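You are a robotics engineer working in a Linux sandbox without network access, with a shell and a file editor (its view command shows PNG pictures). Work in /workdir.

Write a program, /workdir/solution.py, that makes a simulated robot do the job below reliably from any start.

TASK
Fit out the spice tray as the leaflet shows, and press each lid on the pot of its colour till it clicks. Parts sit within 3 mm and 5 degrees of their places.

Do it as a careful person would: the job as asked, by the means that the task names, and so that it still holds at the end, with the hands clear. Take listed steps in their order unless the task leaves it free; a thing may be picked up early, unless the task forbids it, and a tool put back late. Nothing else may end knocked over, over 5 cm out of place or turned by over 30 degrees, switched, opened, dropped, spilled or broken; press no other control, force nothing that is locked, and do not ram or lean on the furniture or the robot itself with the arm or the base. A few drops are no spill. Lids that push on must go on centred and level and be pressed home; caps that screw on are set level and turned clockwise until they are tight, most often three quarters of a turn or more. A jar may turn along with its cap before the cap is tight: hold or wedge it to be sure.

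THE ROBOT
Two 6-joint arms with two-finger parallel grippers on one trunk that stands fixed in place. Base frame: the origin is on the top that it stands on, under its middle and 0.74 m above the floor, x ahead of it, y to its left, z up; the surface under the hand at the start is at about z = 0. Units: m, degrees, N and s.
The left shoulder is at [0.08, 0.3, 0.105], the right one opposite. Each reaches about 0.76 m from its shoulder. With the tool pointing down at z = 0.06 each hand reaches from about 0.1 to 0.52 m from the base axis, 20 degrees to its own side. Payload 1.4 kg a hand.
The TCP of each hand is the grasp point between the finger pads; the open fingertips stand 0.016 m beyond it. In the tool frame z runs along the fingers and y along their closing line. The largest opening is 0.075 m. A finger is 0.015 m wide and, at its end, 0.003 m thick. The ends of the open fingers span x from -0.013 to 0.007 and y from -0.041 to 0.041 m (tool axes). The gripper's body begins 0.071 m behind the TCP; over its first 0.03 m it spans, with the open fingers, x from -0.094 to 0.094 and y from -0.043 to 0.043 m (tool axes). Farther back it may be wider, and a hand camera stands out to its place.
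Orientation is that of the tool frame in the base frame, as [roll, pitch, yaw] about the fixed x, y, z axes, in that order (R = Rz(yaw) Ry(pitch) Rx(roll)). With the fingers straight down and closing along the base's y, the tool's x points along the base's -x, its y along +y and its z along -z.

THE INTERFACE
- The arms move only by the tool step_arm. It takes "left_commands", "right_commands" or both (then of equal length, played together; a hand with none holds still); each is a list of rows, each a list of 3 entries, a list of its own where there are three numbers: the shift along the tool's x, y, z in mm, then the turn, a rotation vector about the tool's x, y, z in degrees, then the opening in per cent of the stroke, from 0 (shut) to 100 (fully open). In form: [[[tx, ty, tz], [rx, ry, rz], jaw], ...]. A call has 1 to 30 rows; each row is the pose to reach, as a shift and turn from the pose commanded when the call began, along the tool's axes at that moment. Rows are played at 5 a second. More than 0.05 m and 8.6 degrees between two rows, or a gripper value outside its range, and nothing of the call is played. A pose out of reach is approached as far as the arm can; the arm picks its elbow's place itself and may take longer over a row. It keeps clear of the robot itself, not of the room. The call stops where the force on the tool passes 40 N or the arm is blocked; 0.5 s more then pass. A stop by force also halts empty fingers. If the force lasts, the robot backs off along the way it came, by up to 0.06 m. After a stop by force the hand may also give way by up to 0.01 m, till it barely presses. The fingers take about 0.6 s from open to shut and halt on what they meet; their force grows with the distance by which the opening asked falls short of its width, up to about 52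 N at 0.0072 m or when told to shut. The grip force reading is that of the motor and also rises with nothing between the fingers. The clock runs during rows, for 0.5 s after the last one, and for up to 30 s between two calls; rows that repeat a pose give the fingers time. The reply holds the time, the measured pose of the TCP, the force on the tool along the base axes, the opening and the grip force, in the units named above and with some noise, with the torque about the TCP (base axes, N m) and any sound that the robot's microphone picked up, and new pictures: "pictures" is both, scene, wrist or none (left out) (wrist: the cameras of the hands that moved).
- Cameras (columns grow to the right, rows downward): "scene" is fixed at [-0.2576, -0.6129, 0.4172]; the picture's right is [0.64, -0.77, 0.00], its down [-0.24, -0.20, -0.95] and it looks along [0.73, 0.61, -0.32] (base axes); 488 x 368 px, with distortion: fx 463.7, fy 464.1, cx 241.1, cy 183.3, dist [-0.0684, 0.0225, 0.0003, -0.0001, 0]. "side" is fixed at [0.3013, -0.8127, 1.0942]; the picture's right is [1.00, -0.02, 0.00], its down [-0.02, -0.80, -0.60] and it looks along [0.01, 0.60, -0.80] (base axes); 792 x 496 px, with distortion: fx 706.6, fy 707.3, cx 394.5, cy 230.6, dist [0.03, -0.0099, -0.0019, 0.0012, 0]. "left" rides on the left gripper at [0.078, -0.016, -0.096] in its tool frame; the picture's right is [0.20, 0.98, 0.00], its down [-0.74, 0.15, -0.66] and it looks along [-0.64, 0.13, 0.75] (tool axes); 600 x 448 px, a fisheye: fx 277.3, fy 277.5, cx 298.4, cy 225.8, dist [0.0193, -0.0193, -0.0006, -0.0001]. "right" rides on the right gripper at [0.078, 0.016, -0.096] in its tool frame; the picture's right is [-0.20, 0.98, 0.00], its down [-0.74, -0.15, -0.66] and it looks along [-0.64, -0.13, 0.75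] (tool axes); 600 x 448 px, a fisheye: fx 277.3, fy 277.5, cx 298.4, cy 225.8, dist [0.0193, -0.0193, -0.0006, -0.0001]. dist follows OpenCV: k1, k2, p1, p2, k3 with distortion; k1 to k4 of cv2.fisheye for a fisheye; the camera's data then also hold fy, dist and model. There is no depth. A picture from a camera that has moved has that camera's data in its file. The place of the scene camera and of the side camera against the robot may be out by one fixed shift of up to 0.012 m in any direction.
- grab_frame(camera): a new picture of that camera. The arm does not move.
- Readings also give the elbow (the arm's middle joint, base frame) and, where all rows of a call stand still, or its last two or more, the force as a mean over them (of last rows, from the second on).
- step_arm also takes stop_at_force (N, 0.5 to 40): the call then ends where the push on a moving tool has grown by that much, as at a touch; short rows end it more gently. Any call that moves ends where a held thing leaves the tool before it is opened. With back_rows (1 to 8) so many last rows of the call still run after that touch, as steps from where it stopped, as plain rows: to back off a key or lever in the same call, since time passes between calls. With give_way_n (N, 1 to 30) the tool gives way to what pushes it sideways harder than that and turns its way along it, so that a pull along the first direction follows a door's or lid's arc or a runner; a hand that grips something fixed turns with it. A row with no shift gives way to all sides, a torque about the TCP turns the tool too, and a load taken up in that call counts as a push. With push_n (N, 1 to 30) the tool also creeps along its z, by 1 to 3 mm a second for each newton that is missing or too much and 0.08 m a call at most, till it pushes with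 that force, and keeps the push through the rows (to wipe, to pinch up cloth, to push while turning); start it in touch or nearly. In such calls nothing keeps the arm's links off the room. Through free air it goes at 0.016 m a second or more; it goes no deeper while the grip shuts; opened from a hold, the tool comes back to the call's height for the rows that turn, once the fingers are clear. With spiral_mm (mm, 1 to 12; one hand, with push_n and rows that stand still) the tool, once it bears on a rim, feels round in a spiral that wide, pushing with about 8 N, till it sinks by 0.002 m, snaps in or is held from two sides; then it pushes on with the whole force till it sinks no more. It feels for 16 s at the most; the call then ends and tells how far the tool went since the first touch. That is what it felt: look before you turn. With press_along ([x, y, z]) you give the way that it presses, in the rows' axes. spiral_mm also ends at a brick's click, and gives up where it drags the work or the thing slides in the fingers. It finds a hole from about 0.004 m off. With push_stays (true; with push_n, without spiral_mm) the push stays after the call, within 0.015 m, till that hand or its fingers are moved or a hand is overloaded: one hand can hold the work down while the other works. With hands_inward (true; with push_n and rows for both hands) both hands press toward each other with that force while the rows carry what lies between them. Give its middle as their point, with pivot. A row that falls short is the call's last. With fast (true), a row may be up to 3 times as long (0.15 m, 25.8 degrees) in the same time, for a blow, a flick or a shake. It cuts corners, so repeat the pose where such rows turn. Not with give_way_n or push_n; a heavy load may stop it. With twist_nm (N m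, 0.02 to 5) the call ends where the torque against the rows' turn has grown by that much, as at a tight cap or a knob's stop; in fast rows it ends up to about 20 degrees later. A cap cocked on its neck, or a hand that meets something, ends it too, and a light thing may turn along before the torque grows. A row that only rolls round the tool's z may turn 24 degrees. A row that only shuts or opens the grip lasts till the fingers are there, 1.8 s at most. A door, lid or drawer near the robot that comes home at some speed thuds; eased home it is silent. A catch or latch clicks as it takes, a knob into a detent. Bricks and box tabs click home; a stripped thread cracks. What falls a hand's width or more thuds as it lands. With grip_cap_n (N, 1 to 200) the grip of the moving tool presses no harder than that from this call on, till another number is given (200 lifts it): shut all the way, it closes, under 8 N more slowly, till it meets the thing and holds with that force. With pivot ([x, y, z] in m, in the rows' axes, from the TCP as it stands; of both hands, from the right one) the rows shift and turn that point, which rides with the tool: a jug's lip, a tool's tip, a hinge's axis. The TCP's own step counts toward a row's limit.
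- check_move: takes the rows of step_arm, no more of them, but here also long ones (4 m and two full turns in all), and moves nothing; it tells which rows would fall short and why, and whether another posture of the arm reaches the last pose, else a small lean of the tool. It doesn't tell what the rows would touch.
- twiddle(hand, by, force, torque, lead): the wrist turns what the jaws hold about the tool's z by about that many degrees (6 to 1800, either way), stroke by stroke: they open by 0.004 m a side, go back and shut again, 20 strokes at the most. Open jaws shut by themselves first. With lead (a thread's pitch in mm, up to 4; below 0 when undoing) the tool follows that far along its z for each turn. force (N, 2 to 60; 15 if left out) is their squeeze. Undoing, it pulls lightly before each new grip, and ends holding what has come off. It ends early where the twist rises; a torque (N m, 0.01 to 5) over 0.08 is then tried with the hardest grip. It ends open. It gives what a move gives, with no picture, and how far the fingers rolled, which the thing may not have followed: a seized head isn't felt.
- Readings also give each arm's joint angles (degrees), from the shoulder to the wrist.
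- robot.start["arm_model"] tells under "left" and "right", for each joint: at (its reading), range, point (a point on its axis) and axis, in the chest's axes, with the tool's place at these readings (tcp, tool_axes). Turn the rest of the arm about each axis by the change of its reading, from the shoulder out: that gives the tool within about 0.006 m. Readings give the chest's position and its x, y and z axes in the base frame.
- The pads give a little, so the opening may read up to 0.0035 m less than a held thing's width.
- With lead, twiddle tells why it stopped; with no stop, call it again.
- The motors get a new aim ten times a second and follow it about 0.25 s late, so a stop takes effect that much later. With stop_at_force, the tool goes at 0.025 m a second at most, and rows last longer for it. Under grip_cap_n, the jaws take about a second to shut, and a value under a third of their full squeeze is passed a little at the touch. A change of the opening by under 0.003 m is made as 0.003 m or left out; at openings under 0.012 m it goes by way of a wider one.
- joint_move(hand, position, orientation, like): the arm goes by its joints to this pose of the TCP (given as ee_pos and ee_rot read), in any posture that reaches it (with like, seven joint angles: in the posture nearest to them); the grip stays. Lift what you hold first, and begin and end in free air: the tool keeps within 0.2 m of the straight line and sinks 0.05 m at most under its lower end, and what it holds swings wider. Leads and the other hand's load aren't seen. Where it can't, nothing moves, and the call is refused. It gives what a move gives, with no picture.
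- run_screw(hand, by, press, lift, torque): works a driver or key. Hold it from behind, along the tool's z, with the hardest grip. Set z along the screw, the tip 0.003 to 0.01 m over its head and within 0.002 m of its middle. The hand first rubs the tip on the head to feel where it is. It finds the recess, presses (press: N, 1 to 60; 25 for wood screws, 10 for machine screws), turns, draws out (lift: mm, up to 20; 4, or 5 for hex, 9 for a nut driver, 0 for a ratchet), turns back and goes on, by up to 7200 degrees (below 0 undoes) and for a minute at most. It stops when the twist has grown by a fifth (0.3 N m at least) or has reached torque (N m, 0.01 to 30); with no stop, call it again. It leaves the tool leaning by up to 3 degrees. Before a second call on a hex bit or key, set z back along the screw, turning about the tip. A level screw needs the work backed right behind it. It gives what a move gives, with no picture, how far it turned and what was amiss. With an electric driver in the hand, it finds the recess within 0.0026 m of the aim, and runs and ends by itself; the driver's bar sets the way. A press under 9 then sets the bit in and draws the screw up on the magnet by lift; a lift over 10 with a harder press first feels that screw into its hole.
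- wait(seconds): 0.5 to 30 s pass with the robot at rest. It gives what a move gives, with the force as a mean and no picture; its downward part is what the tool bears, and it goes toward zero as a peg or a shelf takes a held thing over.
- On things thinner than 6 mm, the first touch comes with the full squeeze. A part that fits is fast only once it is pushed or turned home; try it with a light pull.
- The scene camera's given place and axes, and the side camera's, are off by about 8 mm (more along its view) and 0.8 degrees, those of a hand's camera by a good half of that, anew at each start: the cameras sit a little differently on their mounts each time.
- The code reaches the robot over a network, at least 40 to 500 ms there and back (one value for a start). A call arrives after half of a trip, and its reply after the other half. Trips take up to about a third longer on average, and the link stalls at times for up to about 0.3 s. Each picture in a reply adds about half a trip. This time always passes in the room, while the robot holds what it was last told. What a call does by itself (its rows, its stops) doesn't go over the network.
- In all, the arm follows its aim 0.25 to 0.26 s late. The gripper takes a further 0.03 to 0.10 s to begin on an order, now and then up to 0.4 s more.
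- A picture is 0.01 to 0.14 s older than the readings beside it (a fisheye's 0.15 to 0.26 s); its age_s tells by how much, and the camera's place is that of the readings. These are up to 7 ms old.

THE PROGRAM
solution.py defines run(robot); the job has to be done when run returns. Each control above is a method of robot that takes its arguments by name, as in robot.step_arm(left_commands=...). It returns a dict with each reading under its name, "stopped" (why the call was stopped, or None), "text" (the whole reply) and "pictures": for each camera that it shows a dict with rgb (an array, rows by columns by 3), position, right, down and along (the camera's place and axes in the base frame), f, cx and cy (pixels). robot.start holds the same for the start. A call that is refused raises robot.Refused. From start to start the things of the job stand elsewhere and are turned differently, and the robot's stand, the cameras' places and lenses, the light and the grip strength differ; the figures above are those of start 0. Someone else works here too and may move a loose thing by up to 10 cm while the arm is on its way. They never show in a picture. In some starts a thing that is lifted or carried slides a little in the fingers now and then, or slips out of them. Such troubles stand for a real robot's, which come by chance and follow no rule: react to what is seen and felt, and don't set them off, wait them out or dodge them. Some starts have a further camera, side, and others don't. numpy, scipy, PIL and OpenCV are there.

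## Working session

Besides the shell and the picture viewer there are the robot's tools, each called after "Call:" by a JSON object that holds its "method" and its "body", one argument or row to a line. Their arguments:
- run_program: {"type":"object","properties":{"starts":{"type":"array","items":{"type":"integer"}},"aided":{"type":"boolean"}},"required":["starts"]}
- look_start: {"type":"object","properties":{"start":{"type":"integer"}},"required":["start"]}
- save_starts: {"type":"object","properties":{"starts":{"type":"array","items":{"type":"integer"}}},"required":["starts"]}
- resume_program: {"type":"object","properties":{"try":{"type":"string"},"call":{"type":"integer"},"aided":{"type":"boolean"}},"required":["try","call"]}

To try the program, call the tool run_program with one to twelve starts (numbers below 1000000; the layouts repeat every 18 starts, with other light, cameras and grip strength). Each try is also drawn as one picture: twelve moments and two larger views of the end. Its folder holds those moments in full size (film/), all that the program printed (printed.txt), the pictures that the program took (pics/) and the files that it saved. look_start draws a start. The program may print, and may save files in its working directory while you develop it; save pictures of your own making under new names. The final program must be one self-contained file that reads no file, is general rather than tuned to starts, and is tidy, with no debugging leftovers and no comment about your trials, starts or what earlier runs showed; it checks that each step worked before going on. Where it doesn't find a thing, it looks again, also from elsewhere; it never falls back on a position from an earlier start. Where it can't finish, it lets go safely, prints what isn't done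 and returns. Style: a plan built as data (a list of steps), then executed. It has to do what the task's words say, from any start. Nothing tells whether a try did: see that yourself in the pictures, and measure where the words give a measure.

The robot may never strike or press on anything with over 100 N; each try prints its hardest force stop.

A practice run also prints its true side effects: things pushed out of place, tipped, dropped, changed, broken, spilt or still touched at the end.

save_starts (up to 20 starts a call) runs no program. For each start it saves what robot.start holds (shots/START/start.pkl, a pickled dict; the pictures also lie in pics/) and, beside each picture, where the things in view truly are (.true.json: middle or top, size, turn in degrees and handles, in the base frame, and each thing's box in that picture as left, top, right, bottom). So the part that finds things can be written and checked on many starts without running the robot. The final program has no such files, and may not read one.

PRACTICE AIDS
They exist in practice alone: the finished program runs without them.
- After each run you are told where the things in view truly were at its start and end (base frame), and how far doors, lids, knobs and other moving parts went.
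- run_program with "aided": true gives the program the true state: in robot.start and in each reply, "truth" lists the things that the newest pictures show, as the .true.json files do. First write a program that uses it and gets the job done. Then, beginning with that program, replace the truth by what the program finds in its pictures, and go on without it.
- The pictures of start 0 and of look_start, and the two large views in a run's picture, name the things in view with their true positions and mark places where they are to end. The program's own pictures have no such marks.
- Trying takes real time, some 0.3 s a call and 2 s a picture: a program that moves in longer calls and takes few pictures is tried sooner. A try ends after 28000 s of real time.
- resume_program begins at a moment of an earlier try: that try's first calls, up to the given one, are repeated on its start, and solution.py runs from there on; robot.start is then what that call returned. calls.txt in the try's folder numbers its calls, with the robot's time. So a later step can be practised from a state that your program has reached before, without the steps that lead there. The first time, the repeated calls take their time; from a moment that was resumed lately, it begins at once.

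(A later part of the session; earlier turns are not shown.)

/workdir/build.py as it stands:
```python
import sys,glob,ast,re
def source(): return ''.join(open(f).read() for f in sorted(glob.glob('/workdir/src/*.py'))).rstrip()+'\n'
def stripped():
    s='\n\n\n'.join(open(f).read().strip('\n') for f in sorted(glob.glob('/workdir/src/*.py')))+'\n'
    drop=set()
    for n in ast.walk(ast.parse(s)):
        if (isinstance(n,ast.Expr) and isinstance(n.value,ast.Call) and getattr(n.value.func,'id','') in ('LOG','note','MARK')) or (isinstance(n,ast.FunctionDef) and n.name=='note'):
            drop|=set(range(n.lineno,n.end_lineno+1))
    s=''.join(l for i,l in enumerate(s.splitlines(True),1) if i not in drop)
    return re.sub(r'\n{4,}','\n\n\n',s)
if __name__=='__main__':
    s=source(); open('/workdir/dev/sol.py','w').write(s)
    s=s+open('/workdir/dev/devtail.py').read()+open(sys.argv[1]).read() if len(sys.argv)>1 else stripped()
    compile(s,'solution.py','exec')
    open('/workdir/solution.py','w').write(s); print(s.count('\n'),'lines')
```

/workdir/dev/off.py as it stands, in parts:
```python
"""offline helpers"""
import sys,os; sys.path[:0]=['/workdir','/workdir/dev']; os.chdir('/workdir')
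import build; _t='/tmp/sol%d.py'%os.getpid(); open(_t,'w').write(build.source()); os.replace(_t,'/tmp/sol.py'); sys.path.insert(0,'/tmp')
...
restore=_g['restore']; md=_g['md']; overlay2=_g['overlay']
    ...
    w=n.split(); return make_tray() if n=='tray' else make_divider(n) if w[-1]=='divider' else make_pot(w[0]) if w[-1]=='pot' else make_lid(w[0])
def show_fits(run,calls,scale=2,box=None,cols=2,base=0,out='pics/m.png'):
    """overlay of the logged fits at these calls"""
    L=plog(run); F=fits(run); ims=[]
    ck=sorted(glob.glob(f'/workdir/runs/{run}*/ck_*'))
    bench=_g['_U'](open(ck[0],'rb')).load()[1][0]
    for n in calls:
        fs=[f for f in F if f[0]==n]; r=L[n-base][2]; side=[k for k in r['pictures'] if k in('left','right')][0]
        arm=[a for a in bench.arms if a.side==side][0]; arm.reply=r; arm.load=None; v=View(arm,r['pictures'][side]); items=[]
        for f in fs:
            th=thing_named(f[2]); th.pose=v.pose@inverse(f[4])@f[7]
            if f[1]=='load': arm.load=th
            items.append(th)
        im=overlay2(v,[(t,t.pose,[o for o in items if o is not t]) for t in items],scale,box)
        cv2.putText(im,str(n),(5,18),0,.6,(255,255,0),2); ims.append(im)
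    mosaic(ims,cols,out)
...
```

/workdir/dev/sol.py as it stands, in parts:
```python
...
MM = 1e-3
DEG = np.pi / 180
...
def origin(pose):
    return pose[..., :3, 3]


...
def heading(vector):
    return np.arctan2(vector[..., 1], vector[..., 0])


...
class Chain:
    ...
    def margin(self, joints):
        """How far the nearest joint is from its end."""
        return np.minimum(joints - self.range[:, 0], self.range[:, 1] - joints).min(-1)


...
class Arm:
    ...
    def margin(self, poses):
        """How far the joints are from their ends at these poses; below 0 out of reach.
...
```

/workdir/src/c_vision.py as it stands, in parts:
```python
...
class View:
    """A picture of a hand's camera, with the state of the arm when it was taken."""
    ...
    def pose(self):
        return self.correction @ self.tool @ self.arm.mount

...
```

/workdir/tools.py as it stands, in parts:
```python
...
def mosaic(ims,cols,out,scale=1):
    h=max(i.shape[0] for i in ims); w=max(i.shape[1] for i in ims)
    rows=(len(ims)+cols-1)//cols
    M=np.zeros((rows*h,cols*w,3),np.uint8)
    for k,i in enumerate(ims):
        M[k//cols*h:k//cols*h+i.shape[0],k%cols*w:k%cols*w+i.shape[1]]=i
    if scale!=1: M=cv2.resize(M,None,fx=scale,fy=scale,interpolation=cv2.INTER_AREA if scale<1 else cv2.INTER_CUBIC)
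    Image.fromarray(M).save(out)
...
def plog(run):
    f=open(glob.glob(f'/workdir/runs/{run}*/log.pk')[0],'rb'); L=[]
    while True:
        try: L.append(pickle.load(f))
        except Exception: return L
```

Call:
{"method": "run_program", "body": {
  "starts": [119,120,121,122,123,124,125,126]
}}

```text
start 119: the program ran to its end; ended at 902 s after 509 calls; force stops 0; side effects: none; picture: runs/044_start119/film.png
truly, at the start (base frame, m): spice tray middle [0.354, -0.043, 0.018], turned -87.0 degrees; long divider middle [0.446, 0.205, 0.032], turned -90.0 degrees; short divider middle [0.403, 0.205, 0.032], turned -90.0 degrees; short divider middle [0.489, 0.205, 0.032], turned -90.0 degrees; red spice pot middle [0.468, -0.142, 0.021], turned 18.0 degrees; yellow spice pot middle [0.227, -0.197, 0.021], turned -88.0 degrees; green spice pot middle [0.3, -0.258, 0.039], turned 79.0 degrees; blue spice pot middle [0.491, -0.217, 0.021], turned 153.0 degrees; orange spice pot middle [0.466, -0.331, 0.039], turned -94.0 degrees; black spice pot middle [0.295, -0.339, 0.039], turned -51.0 degrees; red pot lid middle [0.356, 0.095, 0.03], turned 18.0 degrees; yellow pot lid middle [0.29, 0.136, 0.03], turned -176.0 degrees; green pot lid middle [0.338, 0.205, 0.03], turned -90.0 degrees; blue pot lid middle [0.349, 0.337, 0.021], turned 30.0 degrees; orange pot lid middle [0.262, 0.281, 0.03], turned -90.0 degrees; black pot lid middle [0.257, 0.213, 0.03], turned 127.0 degrees
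truly, at the end (base frame, m): spice tray middle [0.354, -0.043, 0.018], turned -87.0 degrees; long divider middle [0.354, -0.043, 0.022], turned -87.0 degrees; short divider middle [0.356, -0.071, 0.022], turned 3.0 degrees; short divider middle [0.353, -0.015, 0.022], turned 3.0 degrees; red spice pot middle [0.379, 0.014, 0.029], turned 53.0 degrees; yellow spice pot middle [0.381, -0.042, 0.029], turned -54.0 degrees; green spice pot middle [0.385, -0.097, 0.029], turned 109.0 degrees; blue spice pot middle [0.324, 0.011, 0.029], turned -169.0 degrees; orange spice pot middle [0.327, -0.045, 0.029], turned -44.0 degrees; black spice pot middle [0.33, -0.099, 0.029], turned -20.0 degrees; red pot lid middle [0.379, 0.014, 0.056], turned -72.0 degrees; yellow pot lid middle [0.381, -0.042, 0.056], turned 176.0 degrees; green pot lid middle [0.385, -0.097, 0.056], turned -133.0 degrees; blue pot lid middle [0.324, 0.011, 0.056], turned -25.0 degrees; orange pot lid middle [0.327, -0.045, 0.056], turned -152.0 degrees; black pot lid middle [0.33, -0.099, 0.056], turned -20.0 degrees
setback: the tray is not where it was
setback: the tray is not where it was
all steps are done

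start 120: the program ran to its end; ended at 817 s after 460 calls; force stops 0; side effects: none; picture: runs/044_start120/film.png
truly, at the start (base frame, m): spice tray middle [0.273, -0.036, 0.018], turned -1.0 degrees; long divider middle [0.396, 0.205, 0.032], turned -90.0 degrees; short divider middle [0.353, 0.205, 0.032], turned -90.0 degrees; short divider middle [0.439, 0.205, 0.032], turned -90.0 degrees; red spice pot middle [0.409, -0.348, 0.039], turned -88.0 degrees; yellow spice pot middle [0.442, -0.194, 0.021], turned 95.0 degrees; green spice pot middle [0.322, -0.176, 0.039], turned 157.0 degrees; blue spice pot middle [0.252, -0.403, 0.039], turned 72.0 degrees; orange spice pot middle [0.182, -0.233, 0.021], turned -57.0 degrees; black spice pot middle [0.396, -0.289, 0.039], turned -84.0 degrees; red pot lid middle [0.283, 0.09, 0.03], turned -94.0 degrees; yellow pot lid middle [0.167, 0.141, 0.022], turned 35.0 degrees; green pot lid middle [0.288, 0.205, 0.03], turned -90.0 degrees; blue pot lid middle [0.293, 0.337, 0.021], turned -72.0 degrees; orange pot lid middle [0.369, 0.338, 0.02], turned 128.0 degrees; black pot lid middle [0.212, 0.205, 0.03], turned -90.0 degrees
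truly, at the end (base frame, m): spice tray middle [0.273, -0.035, 0.018], turned 0.0 degrees; long divider middle [0.273, -0.035, 0.022], turned 0.0 degrees; short divider middle [0.301, -0.036, 0.022], turned -90.0 degrees; short divider middle [0.245, -0.035, 0.022], turned -90.0 degrees; red spice pot middle [0.217, -0.006, 0.029], turned -26.0 degrees; yellow spice pot middle [0.273, -0.006, 0.029], turned 117.0 degrees; green spice pot middle [0.33, -0.007, 0.029], turned -176.0 degrees; blue spice pot middle [0.216, -0.063, 0.029], turned -126.0 degrees; orange spice pot middle [0.274, -0.062, 0.029], turned -89.0 degrees; black spice pot middle [0.329, -0.063, 0.029], turned -9.0 degrees; red pot lid middle [0.217, -0.006, 0.056], turned -115.0 degrees; yellow pot lid middle [0.273, -0.006, 0.056], turned 32.0 degrees; green pot lid middle [0.33, -0.007, 0.056], turned -125.0 degrees; blue pot lid middle [0.216, -0.063, 0.056], turned -171.0 degrees; orange pot lid middle [0.274, -0.062, 0.056], turned 39.0 degrees; black pot lid middle [0.329, -0.063, 0.056], turned -130.0 degrees
all steps are done

start 121: the program ran to its end; ended at 1210 s after 628 calls; force stops 0; side effects: none; picture: runs/044_start121/film.png
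truly, at the start (base frame, m): spice tray middle [0.313, -0.003, 0.018], turned -87.0 degrees; long divider middle [0.396, 0.255, 0.032], turned -90.0 degrees; short divider middle [0.353, 0.255, 0.032], turned -90.0 degrees; short divider middle [0.439, 0.255, 0.032], turned -90.0 degrees; red spice pot middle [0.202, -0.274, 0.029], turned 100.0 degrees; yellow spice pot middle [0.371, -0.409, 0.022], turned 180.0 degrees; green spice pot middle [0.165, -0.2, 0.022], turned -85.0 degrees; blue spice pot middle [0.482, -0.331, 0.022], turned -94.0 degrees; orange spice pot middle [0.283, -0.203, 0.039], turned 31.0 degrees; black spice pot middle [0.4, -0.245, 0.039], turned -72.0 degrees; red pot lid middle [0.339, 0.148, 0.03], turned 5.0 degrees; yellow pot lid middle [0.291, 0.261, 0.03], turned 119.0 degrees; green pot lid middle [0.441, 0.123, 0.021], turned 134.0 degrees; blue pot lid middle [0.316, 0.359, 0.03], turned 141.0 degrees; orange pot lid middle [0.386, 0.386, 0.022], turned -171.0 degrees; black pot lid middle [0.182, 0.238, 0.03], turned -83.0 degrees
truly, at the end (base frame, m): spice tray middle [0.313, -0.003, 0.018], turned -87.0 degrees; long divider middle [0.313, -0.003, 0.022], turned -86.0 degrees; short divider middle [0.315, -0.031, 0.022], turned 3.0 degrees; short divider middle [0.312, 0.025, 0.022], turned 3.0 degrees; red spice pot middle [0.338, 0.055, 0.029], turned -67.0 degrees; yellow spice pot middle [0.342, -0.002, 0.029], turned 152.0 degrees; green spice pot middle [0.344, -0.057, 0.029], turned -167.0 degrees; blue spice pot middle [0.282, 0.05, 0.029], turned -112.0 degrees; orange spice pot middle [0.284, -0.005, 0.029], turned 150.0 degrees; black spice pot middle [0.289, -0.061, 0.029], turned 61.0 degrees; red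 pot lid middle [0.338, 0.055, 0.056], turned 62.0 degrees; yellow pot lid middle [0.342, -0.002, 0.056], turned 86.0 degrees; green pot lid middle [0.344, -0.057, 0.056], turned 157.0 degrees; blue pot lid middle [0.282, 0.05, 0.056], turned 82.0 degrees; orange pot lid middle [0.284, -0.005, 0.056], turned 51.0 degrees; black pot lid middle [0.289, -0.061, 0.056], turned 43.0 degrees
setback: the black pot is not in the middle of its cell
setback: the black pot is not in the middle of its cell
all steps are done

start 122: the program ran to its end; ended at 1035 s after 615 calls; force stops 0; side effects: none; picture: runs/044_start122/film.png
truly, at the start (base frame, m): spice tray middle [0.348, -0.09, 0.018], turned -90.0 degrees; long divider middle [0.446, 0.155, 0.032], turned -90.0 degrees; short divider middle [0.403, 0.155, 0.032], turned -90.0 degrees; short divider middle [0.489, 0.155, 0.032], turned -90.0 degrees; red spice pot middle [0.29, -0.388, 0.039], turned -140.0 degrees; yellow spice pot middle [0.36, -0.509, 0.022], turned -179.0 degrees; green spice pot middle [0.268, -0.24, 0.039], turned 56.0 degrees; blue spice pot middle [0.457, -0.29, 0.021], turned 124.0 degrees; orange spice pot middle [0.355, -0.223, 0.039], turned 11.0 degrees; black spice pot middle [0.174, -0.32, 0.022], turned -74.0 degrees; red pot lid middle [0.316, 0.049, 0.03], turned -24.0 degrees; yellow pot lid middle [0.24, 0.05, 0.03], turned 139.0 degrees; green pot lid middle [0.338, 0.155, 0.03], turned -90.0 degrees; blue pot lid middle [0.38, 0.264, 0.03], turned 58.0 degrees; orange pot lid middle [0.216, 0.262, 0.021], turned 136.0 degrees; black pot lid middle [0.262, 0.155, 0.03], turned -90.0 degrees
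truly, at the end (base frame, m): spice tray middle [0.349, -0.091, 0.018], turned -90.0 degrees; long divider middle [0.349, -0.091, 0.022], turned -90.0 degrees; short divider middle [0.349, -0.119, 0.022], turned 180.0 degrees; short divider middle [0.349, -0.063, 0.022], turned 0.0 degrees; red spice pot middle [0.375, -0.035, 0.029], turned -71.0 degrees; yellow spice pot middle [0.378, -0.09, 0.029], turned -86.0 degrees; green spice pot middle [0.377, -0.147, 0.029], turned 73.0 degrees; blue spice pot middle [0.321, -0.035, 0.029], turned 157.0 degrees; orange spice pot middle [0.321, -0.091, 0.029], turned 129.0 degrees; black spice pot middle [0.32, -0.148, 0.029], turned -107.0 degrees; red pot lid middle [0.375, -0.035, 0.056], turned -36.0 degrees; yellow pot lid middle [0.378, -0.09, 0.056], turned 108.0 degrees; green pot lid middle [0.377, -0.147, 0.056], turned -117.0 degrees; blue pot lid middle [0.321, -0.035, 0.056], turned 21.0 degrees; orange pot lid middle [0.321, -0.091, 0.056], turned 64.0 degrees; black pot lid middle [0.32, -0.148, 0.056], turned -121.0 degrees
all steps are done

start 123: the program ran to its end; ended at 1183 s after 536 calls; force stops 0; side effects: none; picture: runs/044_start123/film.png
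truly, at the start (base frame, m): spice tray middle [0.331, -0.037, 0.018], turned -89.0 degrees; long divider middle [0.446, 0.205, 0.032], turned -90.0 degrees; short divider middle [0.403, 0.205, 0.032], turned -90.0 degrees; short divider middle [0.489, 0.205, 0.032], turned -90.0 degrees; red spice pot middle [0.244, -0.257, 0.039], turned 1.0 degrees; yellow spice pot middle [0.452, -0.159, 0.021], turned -174.0 degrees; green spice pot middle [0.172, -0.343, 0.022], turned 91.0 degrees; blue spice pot middle [0.514, -0.343, 0.021], turned -169.0 degrees; orange spice pot middle [0.31, -0.291, 0.039], turned -89.0 degrees; black spice pot middle [0.399, -0.235, 0.039], turned 83.0 degrees; red pot lid middle [0.252, 0.095, 0.03], turned 2.0 degrees; yellow pot lid middle [0.482, 0.047, 0.012], turned 117.0 degrees; green pot lid middle [0.338, 0.205, 0.03], turned -90.0 degrees; blue pot lid middle [0.243, 0.298, 0.03], turned 145.0 degrees; orange pot lid middle [0.403, 0.306, 0.03], turned 21.0 degrees; black pot lid middle [0.213, 0.192, 0.02], turned -148.0 degrees
truly, at the end (base frame, m): spice tray middle [0.331, -0.037, 0.018], turned -90.0 degrees; long divider middle [0.331, -0.037, 0.022], turned -90.0 degrees; short divider middle [0.332, -0.065, 0.022], turned 0.0 degrees; short divider middle [0.331, -0.009, 0.022], turned 0.0 degrees; red spice pot middle [0.359, 0.018, 0.029], turned 43.0 degrees; yellow spice pot middle [0.359, -0.038, 0.029], turned -141.0 degrees; green spice pot middle [0.359, -0.093, 0.029], turned 100.0 degrees; blue spice pot middle [0.301, 0.02, 0.029], turned -126.0 degrees; orange spice pot middle [0.302, -0.037, 0.029], turned -47.0 degrees; black spice pot middle [0.304, -0.092, 0.029], turned 98.0 degrees; red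 pot lid middle [0.359, 0.018, 0.056], turned -17.0 degrees; yellow pot lid middle [0.359, -0.038, 0.056], turned 106.0 degrees; green pot lid middle [0.359, -0.093, 0.056], turned -115.0 degrees; blue pot lid middle [0.301, 0.02, 0.056], turned 140.0 degrees; orange pot lid middle [0.302, -0.037, 0.056], turned -29.0 degrees; black pot lid middle [0.304, -0.092, 0.056], turned -82.0 degrees
setback: the hand does not get to the black lid
all steps are done

start 124: the program ran to its end; ended at 989 s after 514 calls; force stops 0; side effects: none; picture: runs/044_start124/film.png
truly, at the start (base frame, m): spice tray middle [0.369, -0.115, 0.018], turned 12.0 degrees; long divider middle [0.446, 0.155, 0.032], turned -90.0 degrees; short divider middle [0.403, 0.155, 0.032], turned -90.0 degrees; short divider middle [0.489, 0.155, 0.032], turned -90.0 degrees; red spice pot middle [0.23, -0.344, 0.021], turned 164.0 degrees; yellow spice pot middle [0.461, -0.435, 0.039], turned -164.0 degrees; green spice pot middle [0.456, -0.349, 0.039], turned 161.0 degrees; blue spice pot middle [0.355, -0.438, 0.039], turned -140.0 degrees; orange spice pot middle [0.421, -0.256, 0.039], turned 83.0 degrees; black spice pot middle [0.385, -0.338, 0.039], turned 2.0 degrees; red pot lid middle [0.488, 0.053, 0.03], turned -83.0 degrees; yellow pot lid middle [0.262, 0.079, 0.03], turned -90.0 degrees; green pot lid middle [0.328, 0.015, 0.016], turned -28.0 degrees; blue pot lid middle [0.338, 0.231, 0.03], turned -90.0 degrees; orange pot lid middle [0.263, 0.268, 0.03], turned -80.0 degrees; black pot lid middle [0.262, 0.155, 0.03], turned -90.0 degrees
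truly, at the end (base frame, m): spice tray middle [0.365, -0.115, 0.018], turned 12.0 degrees; long divider middle [0.365, -0.114, 0.022], turned 12.0 degrees; short divider middle [0.392, -0.109, 0.022], turned -78.0 degrees; short divider middle [0.338, -0.12, 0.022], turned -78.0 degrees; red spice pot middle [0.304, -0.099, 0.029], turned -145.0 degrees; yellow spice pot middle [0.359, -0.087, 0.029], turned -112.0 degrees; green spice pot middle [0.413, -0.076, 0.029], turned -134.0 degrees; blue spice pot middle [0.317, -0.153, 0.029], turned -139.0 degrees; orange spice pot middle [0.371, -0.143, 0.029], turned 52.0 degrees; black spice pot middle [0.426, -0.131, 0.029], turned -33.0 degrees; red pot lid middle [0.304, -0.099, 0.056], turned -111.0 degrees; yellow pot lid middle [0.359, -0.087, 0.056], turned -120.0 degrees; green pot lid middle [0.413, -0.076, 0.056], turned -78.0 degrees; blue pot lid middle [0.317, -0.153, 0.056], turned 56.0 degrees; orange pot lid middle [0.371, -0.143, 0.056], turned -161.0 degrees; black pot lid middle [0.426, -0.131, 0.056], turned -136.0 degrees
all steps are done

start 125: the program ran to its end; ended at 586 s after 234 calls; force stops 8, the hardest at 42 N; side effects: none; picture: runs/044_start125/film.png
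truly, at the start (base frame, m): spice tray middle [0.348, 0.06, 0.018], turned -90.0 degrees; long divider middle [0.446, 0.305, 0.032], turned -90.0 degrees; short divider middle [0.403, 0.305, 0.032], turned -90.0 degrees; short divider middle [0.489, 0.305, 0.032], turned -90.0 degrees; red spice pot middle [0.413, -0.176, 0.039], turned -171.0 degrees; yellow spice pot middle [0.55, -0.165, 0.022], turned -84.0 degrees; green spice pot middle [0.356, -0.077, 0.039], turned 104.0 degrees; blue spice pot middle [0.382, -0.253, 0.039], turned -113.0 degrees; orange spice pot middle [0.484, -0.003, 0.022], turned 3.0 degrees; black spice pot middle [0.27, -0.18, 0.028], turned -179.0 degrees; red pot lid middle [0.319, 0.189, 0.03], turned -173.0 degrees; yellow pot lid middle [0.216, 0.187, 0.021], turned 139.0 degrees; green pot lid middle [0.338, 0.305, 0.03], turned -90.0 degrees; blue pot lid middle [0.328, 0.436, 0.022], turned 74.0 degrees; orange pot lid middle [0.249, 0.403, 0.03], turned -12.0 degrees; black pot lid middle [0.241, 0.278, 0.03], turned -66.0 degrees
truly, at the end (base frame, m): spice tray middle [0.348, 0.059, 0.018], turned -90.0 degrees; long divider middle [0.348, 0.059, 0.022], turned 90.0 degrees; short divider middle [0.348, 0.031, 0.022], turned 180.0 degrees; short divider middle [0.348, 0.087, 0.022], turned 180.0 degrees; red spice pot middle [0.413, -0.176, 0.039], turned -171.0 degrees; yellow spice pot middle [0.613, -0.143, 0.022], turned -80.0 degrees; green spice pot middle [0.376, 0.004, 0.029], turned 121.0 degrees; blue spice pot middle [0.382, -0.253, 0.039], turned -113.0 degrees; orange spice pot middle [0.484, -0.003, 0.022], turned 3.0 degrees; black spice pot middle [0.27, -0.18, 0.028], turned -179.0 degrees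; red pot lid middle [0.319, 0.189, 0.03], turned -173.0 degrees; yellow pot lid middle [0.216, 0.187, 0.021], turned 139.0 degrees; green pot lid middle [0.338, 0.305, 0.03], turned -90.0 degrees; blue pot lid middle [0.328, 0.436, 0.022], turned 74.0 degrees; orange pot lid middle [0.249, 0.403, 0.03], turned -12.0 degrees; black pot lid middle [0.241, 0.278, 0.03], turned -66.0 degrees
setback: the hand does not get to the yellow pot
setback: the right arm was stopped: stopped in row 16 (right hand): the force on the tool passed its limit at 40 N (the readings are from after the stop); the commanded pose is now the measured one
setback: the right arm was stopped: stopped in row 5 (right hand): the force on the tool passed its limit at 42 N (the readings are from after the stop); the commanded pose is now the measured one
setback: the right arm was stopped: stopped in row 10 (right hand): the force on the tool passed its limit at 40 N (the readings are from after the stop); the commanded pose is now the measured one
setback: the right arm was stopped: stopped in row 11 (right hand): the force on the tool passed its limit at 40 N (the readings are from after the stop); the commanded pose is now the measured one
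setback: the right arm was stopped: stopped in row 11 (right hand): the force on the tool passed its limit at 40 N (the readings are from after the stop); the commanded pose is now the measured one
setback: the right arm was stopped: stopped in row 5 (right hand): the arm was blocked (hand on something outside); the commanded pose is now the measured one
setback: the right arm was stopped: stopped in row 11 (right hand): the force on the tool passed its limit at 40 N (the readings are from after the stop); the commanded pose is now the measured one
setback: the right arm was stopped: stopped in row 11 (right hand): the force on the tool passed its limit at 40 N (the readings are from after the stop); the commanded pose is now the measured one
setback: the right arm was stopped: stopped in row 11 (right hand): the force on the tool passed its limit at 40 N (the readings are from after the stop); the commanded pose is now the measured one
setback: the right arm was stopped: stopped in row 4 (right hand): the arm was blocked (hand on something outside); the commanded pose is now the measured one
setback: the yellow pot cannot be grasped
not done: stand the yellow pot, stand the red pot, stand the black pot, stand the orange pot, stand the blue pot, cap the green lid, cap the yellow lid, cap the red lid, cap the black lid, cap the orange lid, cap the blue lid, trim the green lid, trim the yellow lid, trim the red lid, trim the black lid, trim the orange lid, trim the blue lid

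start 126: the program ran to its end; ended at 1019 s after 509 calls; force stops 0; side effects: none; picture: runs/044_start126/film.png
truly, at the start (base frame, m): spice tray middle [0.348, -0.04, 0.018], turned -90.0 degrees; long divider middle [0.446, 0.205, 0.032], turned -90.0 degrees; short divider middle [0.403, 0.205, 0.032], turned -90.0 degrees; short divider middle [0.489, 0.205, 0.032], turned -90.0 degrees; red spice pot middle [0.332, -0.187, 0.039], turned 176.0 degrees; yellow spice pot middle [0.489, -0.358, 0.039], turned 177.0 degrees; green spice pot middle [0.235, -0.241, 0.021], turned 114.0 degrees; blue spice pot middle [0.347, -0.399, 0.039], turned 8.0 degrees; orange spice pot middle [0.3, -0.338, 0.039], turned 162.0 degrees; black spice pot middle [0.373, -0.248, 0.039], turned -83.0 degrees; red pot lid middle [0.348, 0.091, 0.03], turned 81.0 degrees; yellow pot lid middle [0.231, 0.095, 0.03], turned 169.0 degrees; green pot lid middle [0.465, 0.056, 0.012], turned -142.0 degrees; blue pot lid middle [0.369, 0.311, 0.03], turned -132.0 degrees; orange pot lid middle [0.27, 0.297, 0.03], turned -104.0 degrees; black pot lid middle [0.236, 0.217, 0.03], turned 63.0 degrees
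truly, at the end (base frame, m): spice tray middle [0.349, -0.04, 0.018], turned -90.0 degrees; long divider middle [0.349, -0.041, 0.022], turned -90.0 degrees; short divider middle [0.349, -0.068, 0.022], turned 0.0 degrees; short divider middle [0.349, -0.013, 0.022], turned 0.0 degrees; red spice pot middle [0.377, 0.017, 0.029], turned -159.0 degrees; yellow spice pot middle [0.378, -0.04, 0.029], turned -123.0 degrees; green spice pot middle [0.376, -0.097, 0.029], turned 53.0 degrees; blue spice pot middle [0.32, 0.016, 0.029], turned 65.0 degrees; orange spice pot middle [0.321, -0.04, 0.029], turned -58.0 degrees; black spice pot middle [0.32, -0.096, 0.029], turned -70.0 degrees; red pot lid middle [0.377, 0.017, 0.056], turned 69.0 degrees; yellow pot lid middle [0.378, -0.04, 0.056], turned 145.0 degrees; green pot lid middle [0.376, -0.097, 0.056], turned 171.0 degrees; blue pot lid middle [0.32, 0.016, 0.056], turned 179.0 degrees; orange pot lid middle [0.321, -0.04, 0.056], turned -151.0 degrees; black pot lid middle [0.32, -0.096, 0.056], turned 6.0 degrees
all steps are done
```

```bash
cd /workdir && grep -n "leaflet\|box\|calibration\|again" runs/044_start125/dev.txt | cut -c1-220; awk '/checkpoint s7/{f=1} f{print}' runs/044_start125/dev.txt | cut -c1-200 | head -90
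```

```text
1:[16 t55] calibration 0.7653683561063283 2.7528409738565665 [ 0.38 -0.19 -0.16 -3.17 -0.48  4.13 -2.22  0.65 -0.28  0.67 -0.01 -0.84]
2:[16 t55] calibration 0.7640496462868215 2.7520184673969714 [ 0.39 -0.2  -0.16 -3.17 -0.48  4.13 -2.22  0.64 -0.26  0.65 -0.01 -0.83]
3:[16 t55] calibration 0.7657310486007378 2.75340027973212 [ 0.39 -0.2  -0.16 -3.17 -0.48  4.13 -2.22  0.64 -0.28  0.66 -0.01 -0.84]
4:[18 t69] again 0.6861507701205048 0.8844791
5:[18 t69] leaflet [550.  70.   0.] 5.3845925
6:[18 t69] box [ 398. -472.    0.] 2.9976327
[140 t402] checkpoint s7
[140 t402] plan yellow pot None
[142 t0] detour yellow pot ('right', np.float64(34.6), 0.044, 0.052)
[143 t407] confirm yellow pot r moved [-4.5 -2.9  1.3 -0.1  1.5  1.3] z 19.5 tilt 91.0 [0.71 0.66]
[144 t409] confirm yellow pot r moved [ 0.2  0.3 -0.8 -0.   0.3  0.5] z 18.8 tilt 91.3 [0.75 0.65]
[145 t411] SETBACK the hand does not get to the yellow pot
[150 t419] plan yellow pot None
[150 t419] shove right 1.313498225938885 [ 512.72 -205.25   30.79] [71.99 35.5   0.  ]
[157 t442] find yellow pot [ 617. -163.   20.] tilt 91 [0.56]
[157 t442] plan yellow pot None
[157 t442] shove left inf [ 569.61 -161.8    31.85] [80.1   5.25  0.  ]
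[159 t0] detour yellow pot ('right', np.float64(33.3), 0.044, 0.052)
[160 t449] SETBACK the right arm was stopped: stopped in row 16 (right hand): the force on the tool passed its limit at 40 N (the readings are from after the stop); the commanded pose is now the measu
[164 t456] plan yellow pot None
[164 t456] shove left inf [ 569.61 -161.8    31.85] [80.1   5.25  0.  ]
[166 t0] detour yellow pot ('right', np.float64(36.3), 0.044, 0.052)
[167 t461] confirm yellow pot r moved [ 1.4  0.5 -2.   0.  -0.  -1. ] z 18.6 tilt 90.8 [0.67 0.53]
[168 t464] confirm yellow pot r moved [-0.1  0.4 -3.2 -0.   0.2 -0.1] z 15.5 tilt 91.0 [0.64 0.5 ]
[169 t468] SETBACK the right arm was stopped: stopped in row 5 (right hand): the force on the tool passed its limit at 42 N (the readings are from after the stop); the commanded pose is now the measur
[173 t474] plan yellow pot None
[173 t474] shove left inf [ 570.97 -160.85   26.66] [80.1   5.25  0.  ]
[175 t0] detour yellow pot ('right', np.float64(35.8), 0.044, 0.052)
[176 t479] SETBACK the right arm was stopped: stopped in row 10 (right hand): the force on the tool passed its limit at 40 N (the readings are from after the stop); the commanded pose is now the measu
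[180 t486] plan yellow pot None
[180 t486] shove left inf [ 570.97 -160.85   26.66] [80.1   5.25  0.  ]
[182 t0] detour yellow pot ('right', np.float64(37.1), 0.044, 0.052)
[183 t491] SETBACK the right arm was stopped: stopped in row 11 (right hand): the force on the tool passed its limit at 40 N (the readings are from after the stop); the commanded pose is now the measu
[187 t498] plan yellow pot None
[187 t498] shove left inf [ 570.97 -160.85   26.66] [80.1   5.25  0.  ]
[189 t0] detour yellow pot ('right', np.float64(37.8), 0.044, 0.052)
[190 t503] SETBACK the right arm was stopped: stopped in row 11 (right hand): the force on the tool passed its limit at 40 N (the readings are from after the stop); the commanded pose is now the measu
[194 t509] plan yellow pot None
[194 t509] shove left inf [ 570.97 -160.85   26.66] [80.1   5.25  0.  ]
[196 t0] detour yellow pot ('right', np.float64(43.8), 0.044, 0.052)
[197 t515] confirm yellow pot r moved [ 0.5 -2.3  0.9 -0.   0.3  0.3] z 16.5 tilt 91.3 [0.66 0.55]
[198 t518] confirm yellow pot r moved [-1.1  2.3 -2.9 -0.   0.2  0.3] z 13.7 tilt 91.6 [0.7 0.6]
[199 t520] SETBACK the right arm was stopped: stopped in row 5 (right hand): the arm was blocked (hand on something outside); the commanded pose is now the measured one
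[203 t527] plan yellow pot None
[203 t527] shove left inf [ 570.33 -160.85   24.67] [80.1   5.25  0.  ]
[205 t0] detour yellow pot ('right', np.float64(55.0), 0.044, 0.052)
[206 t532] SETBACK the right arm was stopped: stopped in row 11 (right hand): the force on the tool passed its limit at 40 N (the readings are from after the stop); the commanded pose is now the measu
[210 t538] plan yellow pot None
[210 t538] shove left inf [ 570.33 -160.85   24.67] [80.1   5.25  0.  ]
[212 t0] detour yellow pot ('right', np.float64(60.7), 0.044, 0.052)
[213 t544] SETBACK the right arm was stopped: stopped in row 11 (right hand): the force on the tool passed its limit at 40 N (the readings are from after the stop); the commanded pose is now the measu
[217 t550] plan yellow pot None
[217 t550] shove left inf [ 570.33 -160.85   24.67] [80.1   5.25  0.  ]
[219 t0] detour yellow pot ('right', np.float64(63.0), 0.044, 0.052)
[220 t555] SETBACK the right arm was stopped: stopped in row 11 (right hand): the force on the tool passed its limit at 40 N (the readings are from after the stop); the commanded pose is now the measu
[224 t562] plan yellow pot None
[224 t562] shove left inf [ 570.33 -160.85   24.67] [80.1   5.25  0.  ]
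[226 t0] detour yellow pot ('right', np.float64(68.7), 0.044, 0.052)
[227 t567] confirm yellow pot r moved [ 2.3 -3.2  2.  -0.   0.2 -1.4] z 15.8 tilt 91.8 [0.58 0.48]
[228 t570] confirm yellow pot r moved [ -0.5  -0.6  -7.6 -31.9  -2.9   1.2] z 8.4 tilt 92.4 [0.57 0.35]
[229 t574] SETBACK the right arm was stopped: stopped in row 4 (right hand): the arm was blocked (hand on something outside); the commanded pose is now the measured one
[233 t580] plan yellow pot None
[233 t580] shove left inf [ 572.13 -164.67   19.05] [80.1   5.25  0.  ]
[233 t580] detour yellow pot None
[233 t580] SETBACK the yellow pot cannot be grasped
```

View /workdir/runs/044_start125/film.png

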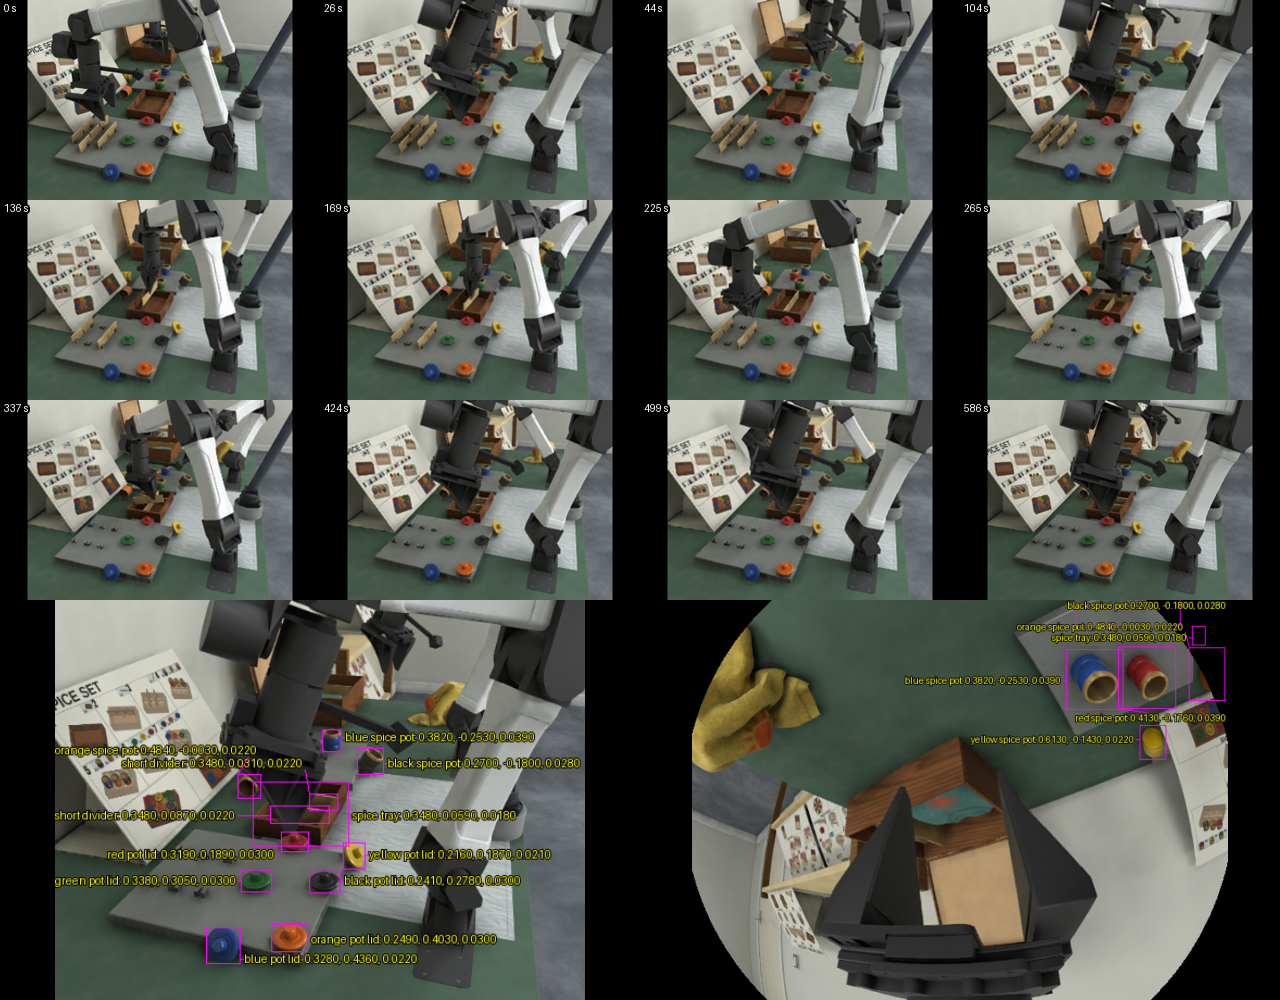

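```bash
cd /workdir && cat > /tmp/v1.py <<'E'
import sys; sys.path.insert(0,'/workdir/dev')
from off import *
run='044_start125'; L=plog(run); bench,plan=restore(run,'s7'); arm=bench.arms[1]
pot=[p for p in bench.parts if p.name=='yellow pot'][0]; print('pot',pot.centre/MM, pot.pose[:3,2])
for f in bench.fixtures: print(f.name,origin(f.pose)/MM, heading(f.pose[:3,0])/DEG)
ims=[]
for i in list(range(143,147))+[160,167,168,169,176,199]:
    n,kw,r=L[i]; arm.reply=r
    print(i,n,'pos',origin(arm.pose)/MM,'zaxis',arm.pose[:3,2],'x',arm.pose[:3,0],'F',r['right_contact_force'],'J',r['right_joint angles'],'margin %.1f'%(arm.margin(arm.pose)/DEG),r['stopped'] and r['stopped'][:60], [l for l in r['text'].splitlines() if 'reach' in l or 'short' in l])
    if 'right' in (r.get('pictures') or {}):
        v=View(arm,r['pictures']['right']); im=overlay2(v,[(f,f.pose,[]) for f in bench.fixtures if f.kind=='leaflet'],1); cv2.putText(im,str(i),(5,18),0,.6,(255,255,0),2); ims.append(im)
mosaic(ims[:6],3,'pics/m.png')
E
python /tmp/v1.py | cut -c1-420
```

```text
pot [ 558.55 -181.94   17.82] [1.   0.04 0.01]
post [0. 0. 0.] 0.0
post [ 60.1 300.1   0. ] 0.0
plate [ 60.1 300.1   0. ] 0.0
post [  60.1 -299.9    0. ] 0.0
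plate [  60.1 -299.9    0. ] 0.0
leaflet [550.  70.   0.] 86.0
box [ 398. -472.    0.] 0.0
board [ 398.51 -200.74   -1.73] 2.8703366860884016
board [379.9  299.68  -0.62] -2.1712609185731373
143 step_arm pos [ 551.7  -180.68   65.32] zaxis [ 0.36  0.02 -0.93] x [-0.93 -0.04 -0.36] F [-1.6, 0.4, -0.3] J [16.1, 45.3, 0.0, 54.3, 58.6, 93.7, 11.6] margin 22.9 None []
144 step_arm pos [ 559.24 -182.29   54.55] zaxis [ 0.35  0.03 -0.94] x [-0.94 -0.05 -0.35] F [-3.0, -0.4, 3.0] J [15.6, 48.0, 0.0, 51.7, 58.9, 93.0, 10.3] margin 20.0 None []
145 step_arm pos [ 562.1  -182.54   34.83] zaxis [ 0.35  0.03 -0.94] x [-0.93 -0.07 -0.35] F [-1.8, -0.1, 5.4] J [15.5, 49.0, 0.0, 54.5, 55.3, 92.8, 9.5] margin 22.9 None []
146 step_arm pos [ 562.   -182.43   34.73] zaxis [ 0.35  0.03 -0.94] x [-0.93 -0.07 -0.35] F [-2.0, -0.1, 6.0] J [15.6, 49.0, 0.0, 54.5, 55.3, 92.8, 9.5] margin 22.9 None []
160 step_arm pos [ 597.43 -179.33   78.18] zaxis [ 0.62  0.36 -0.7 ] x [-0.77  0.11 -0.63] F [0.2, 0.6, -0.5] J [9.0, 34.8, 0.0, 78.8, 22.2, 73.2, 12.7] margin 47.0 stopped in row 16 (right hand): the force on the tool passed []
167 step_arm pos [ 595.68 -166.51   85.45] zaxis [ 0.66  0.1  -0.75] x [-0.74 -0.1  -0.67] F [-7.9, -3.0, 7.4] J [17.1, 35.1, 0.0, 73.9, 28.4, 94.2, 6.1] margin 42.1 None []
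168 step_arm pos [ 596.58 -165.69   83.13] zaxis [ 0.61  0.09 -0.78] x [-0.78 -0.11 -0.62] F [-19.3, -7.1, 21.1] J [17.1, 38.6, 0.0, 67.2, 34.9, 94.0, 6.0] margin 35.5 None []
169 step_arm pos [ 587.12 -168.13   81.9 ] zaxis [ 0.57  0.1  -0.81] x [-0.8  -0.13 -0.58] F [0.0, -1.3, 0.6] J [16.7, 38.6, 0.0, 66.3, 38.5, 92.5, 5.2] margin 34.7 stopped in row 5 (right hand): the force on the tool passed  []
176 step_arm pos [ 603.64 -169.07   97.16] zaxis [ 0.53  0.22 -0.82] x [-0.84 -0.01 -0.54] F [-0.3, -0.9, 0.2] J [13.1, 45.2, 0.0, 51.4, 48.0, 83.4, 9.4] margin 19.8 stopped in row 10 (right hand): the force on the tool passed []
199 step_arm pos [ 595.24 -168.34   91.26] zaxis [ 0.42  0.29 -0.86] x [-0.89 -0.02 -0.45] F [-2.7, -1.3, -0.2] J [11.8, 52.1, 0.0, 39.0, 59.6, 77.6, 8.4] margin 7.5 stopped in row 5 (right hand): the arm was blocked (hand on  []
```

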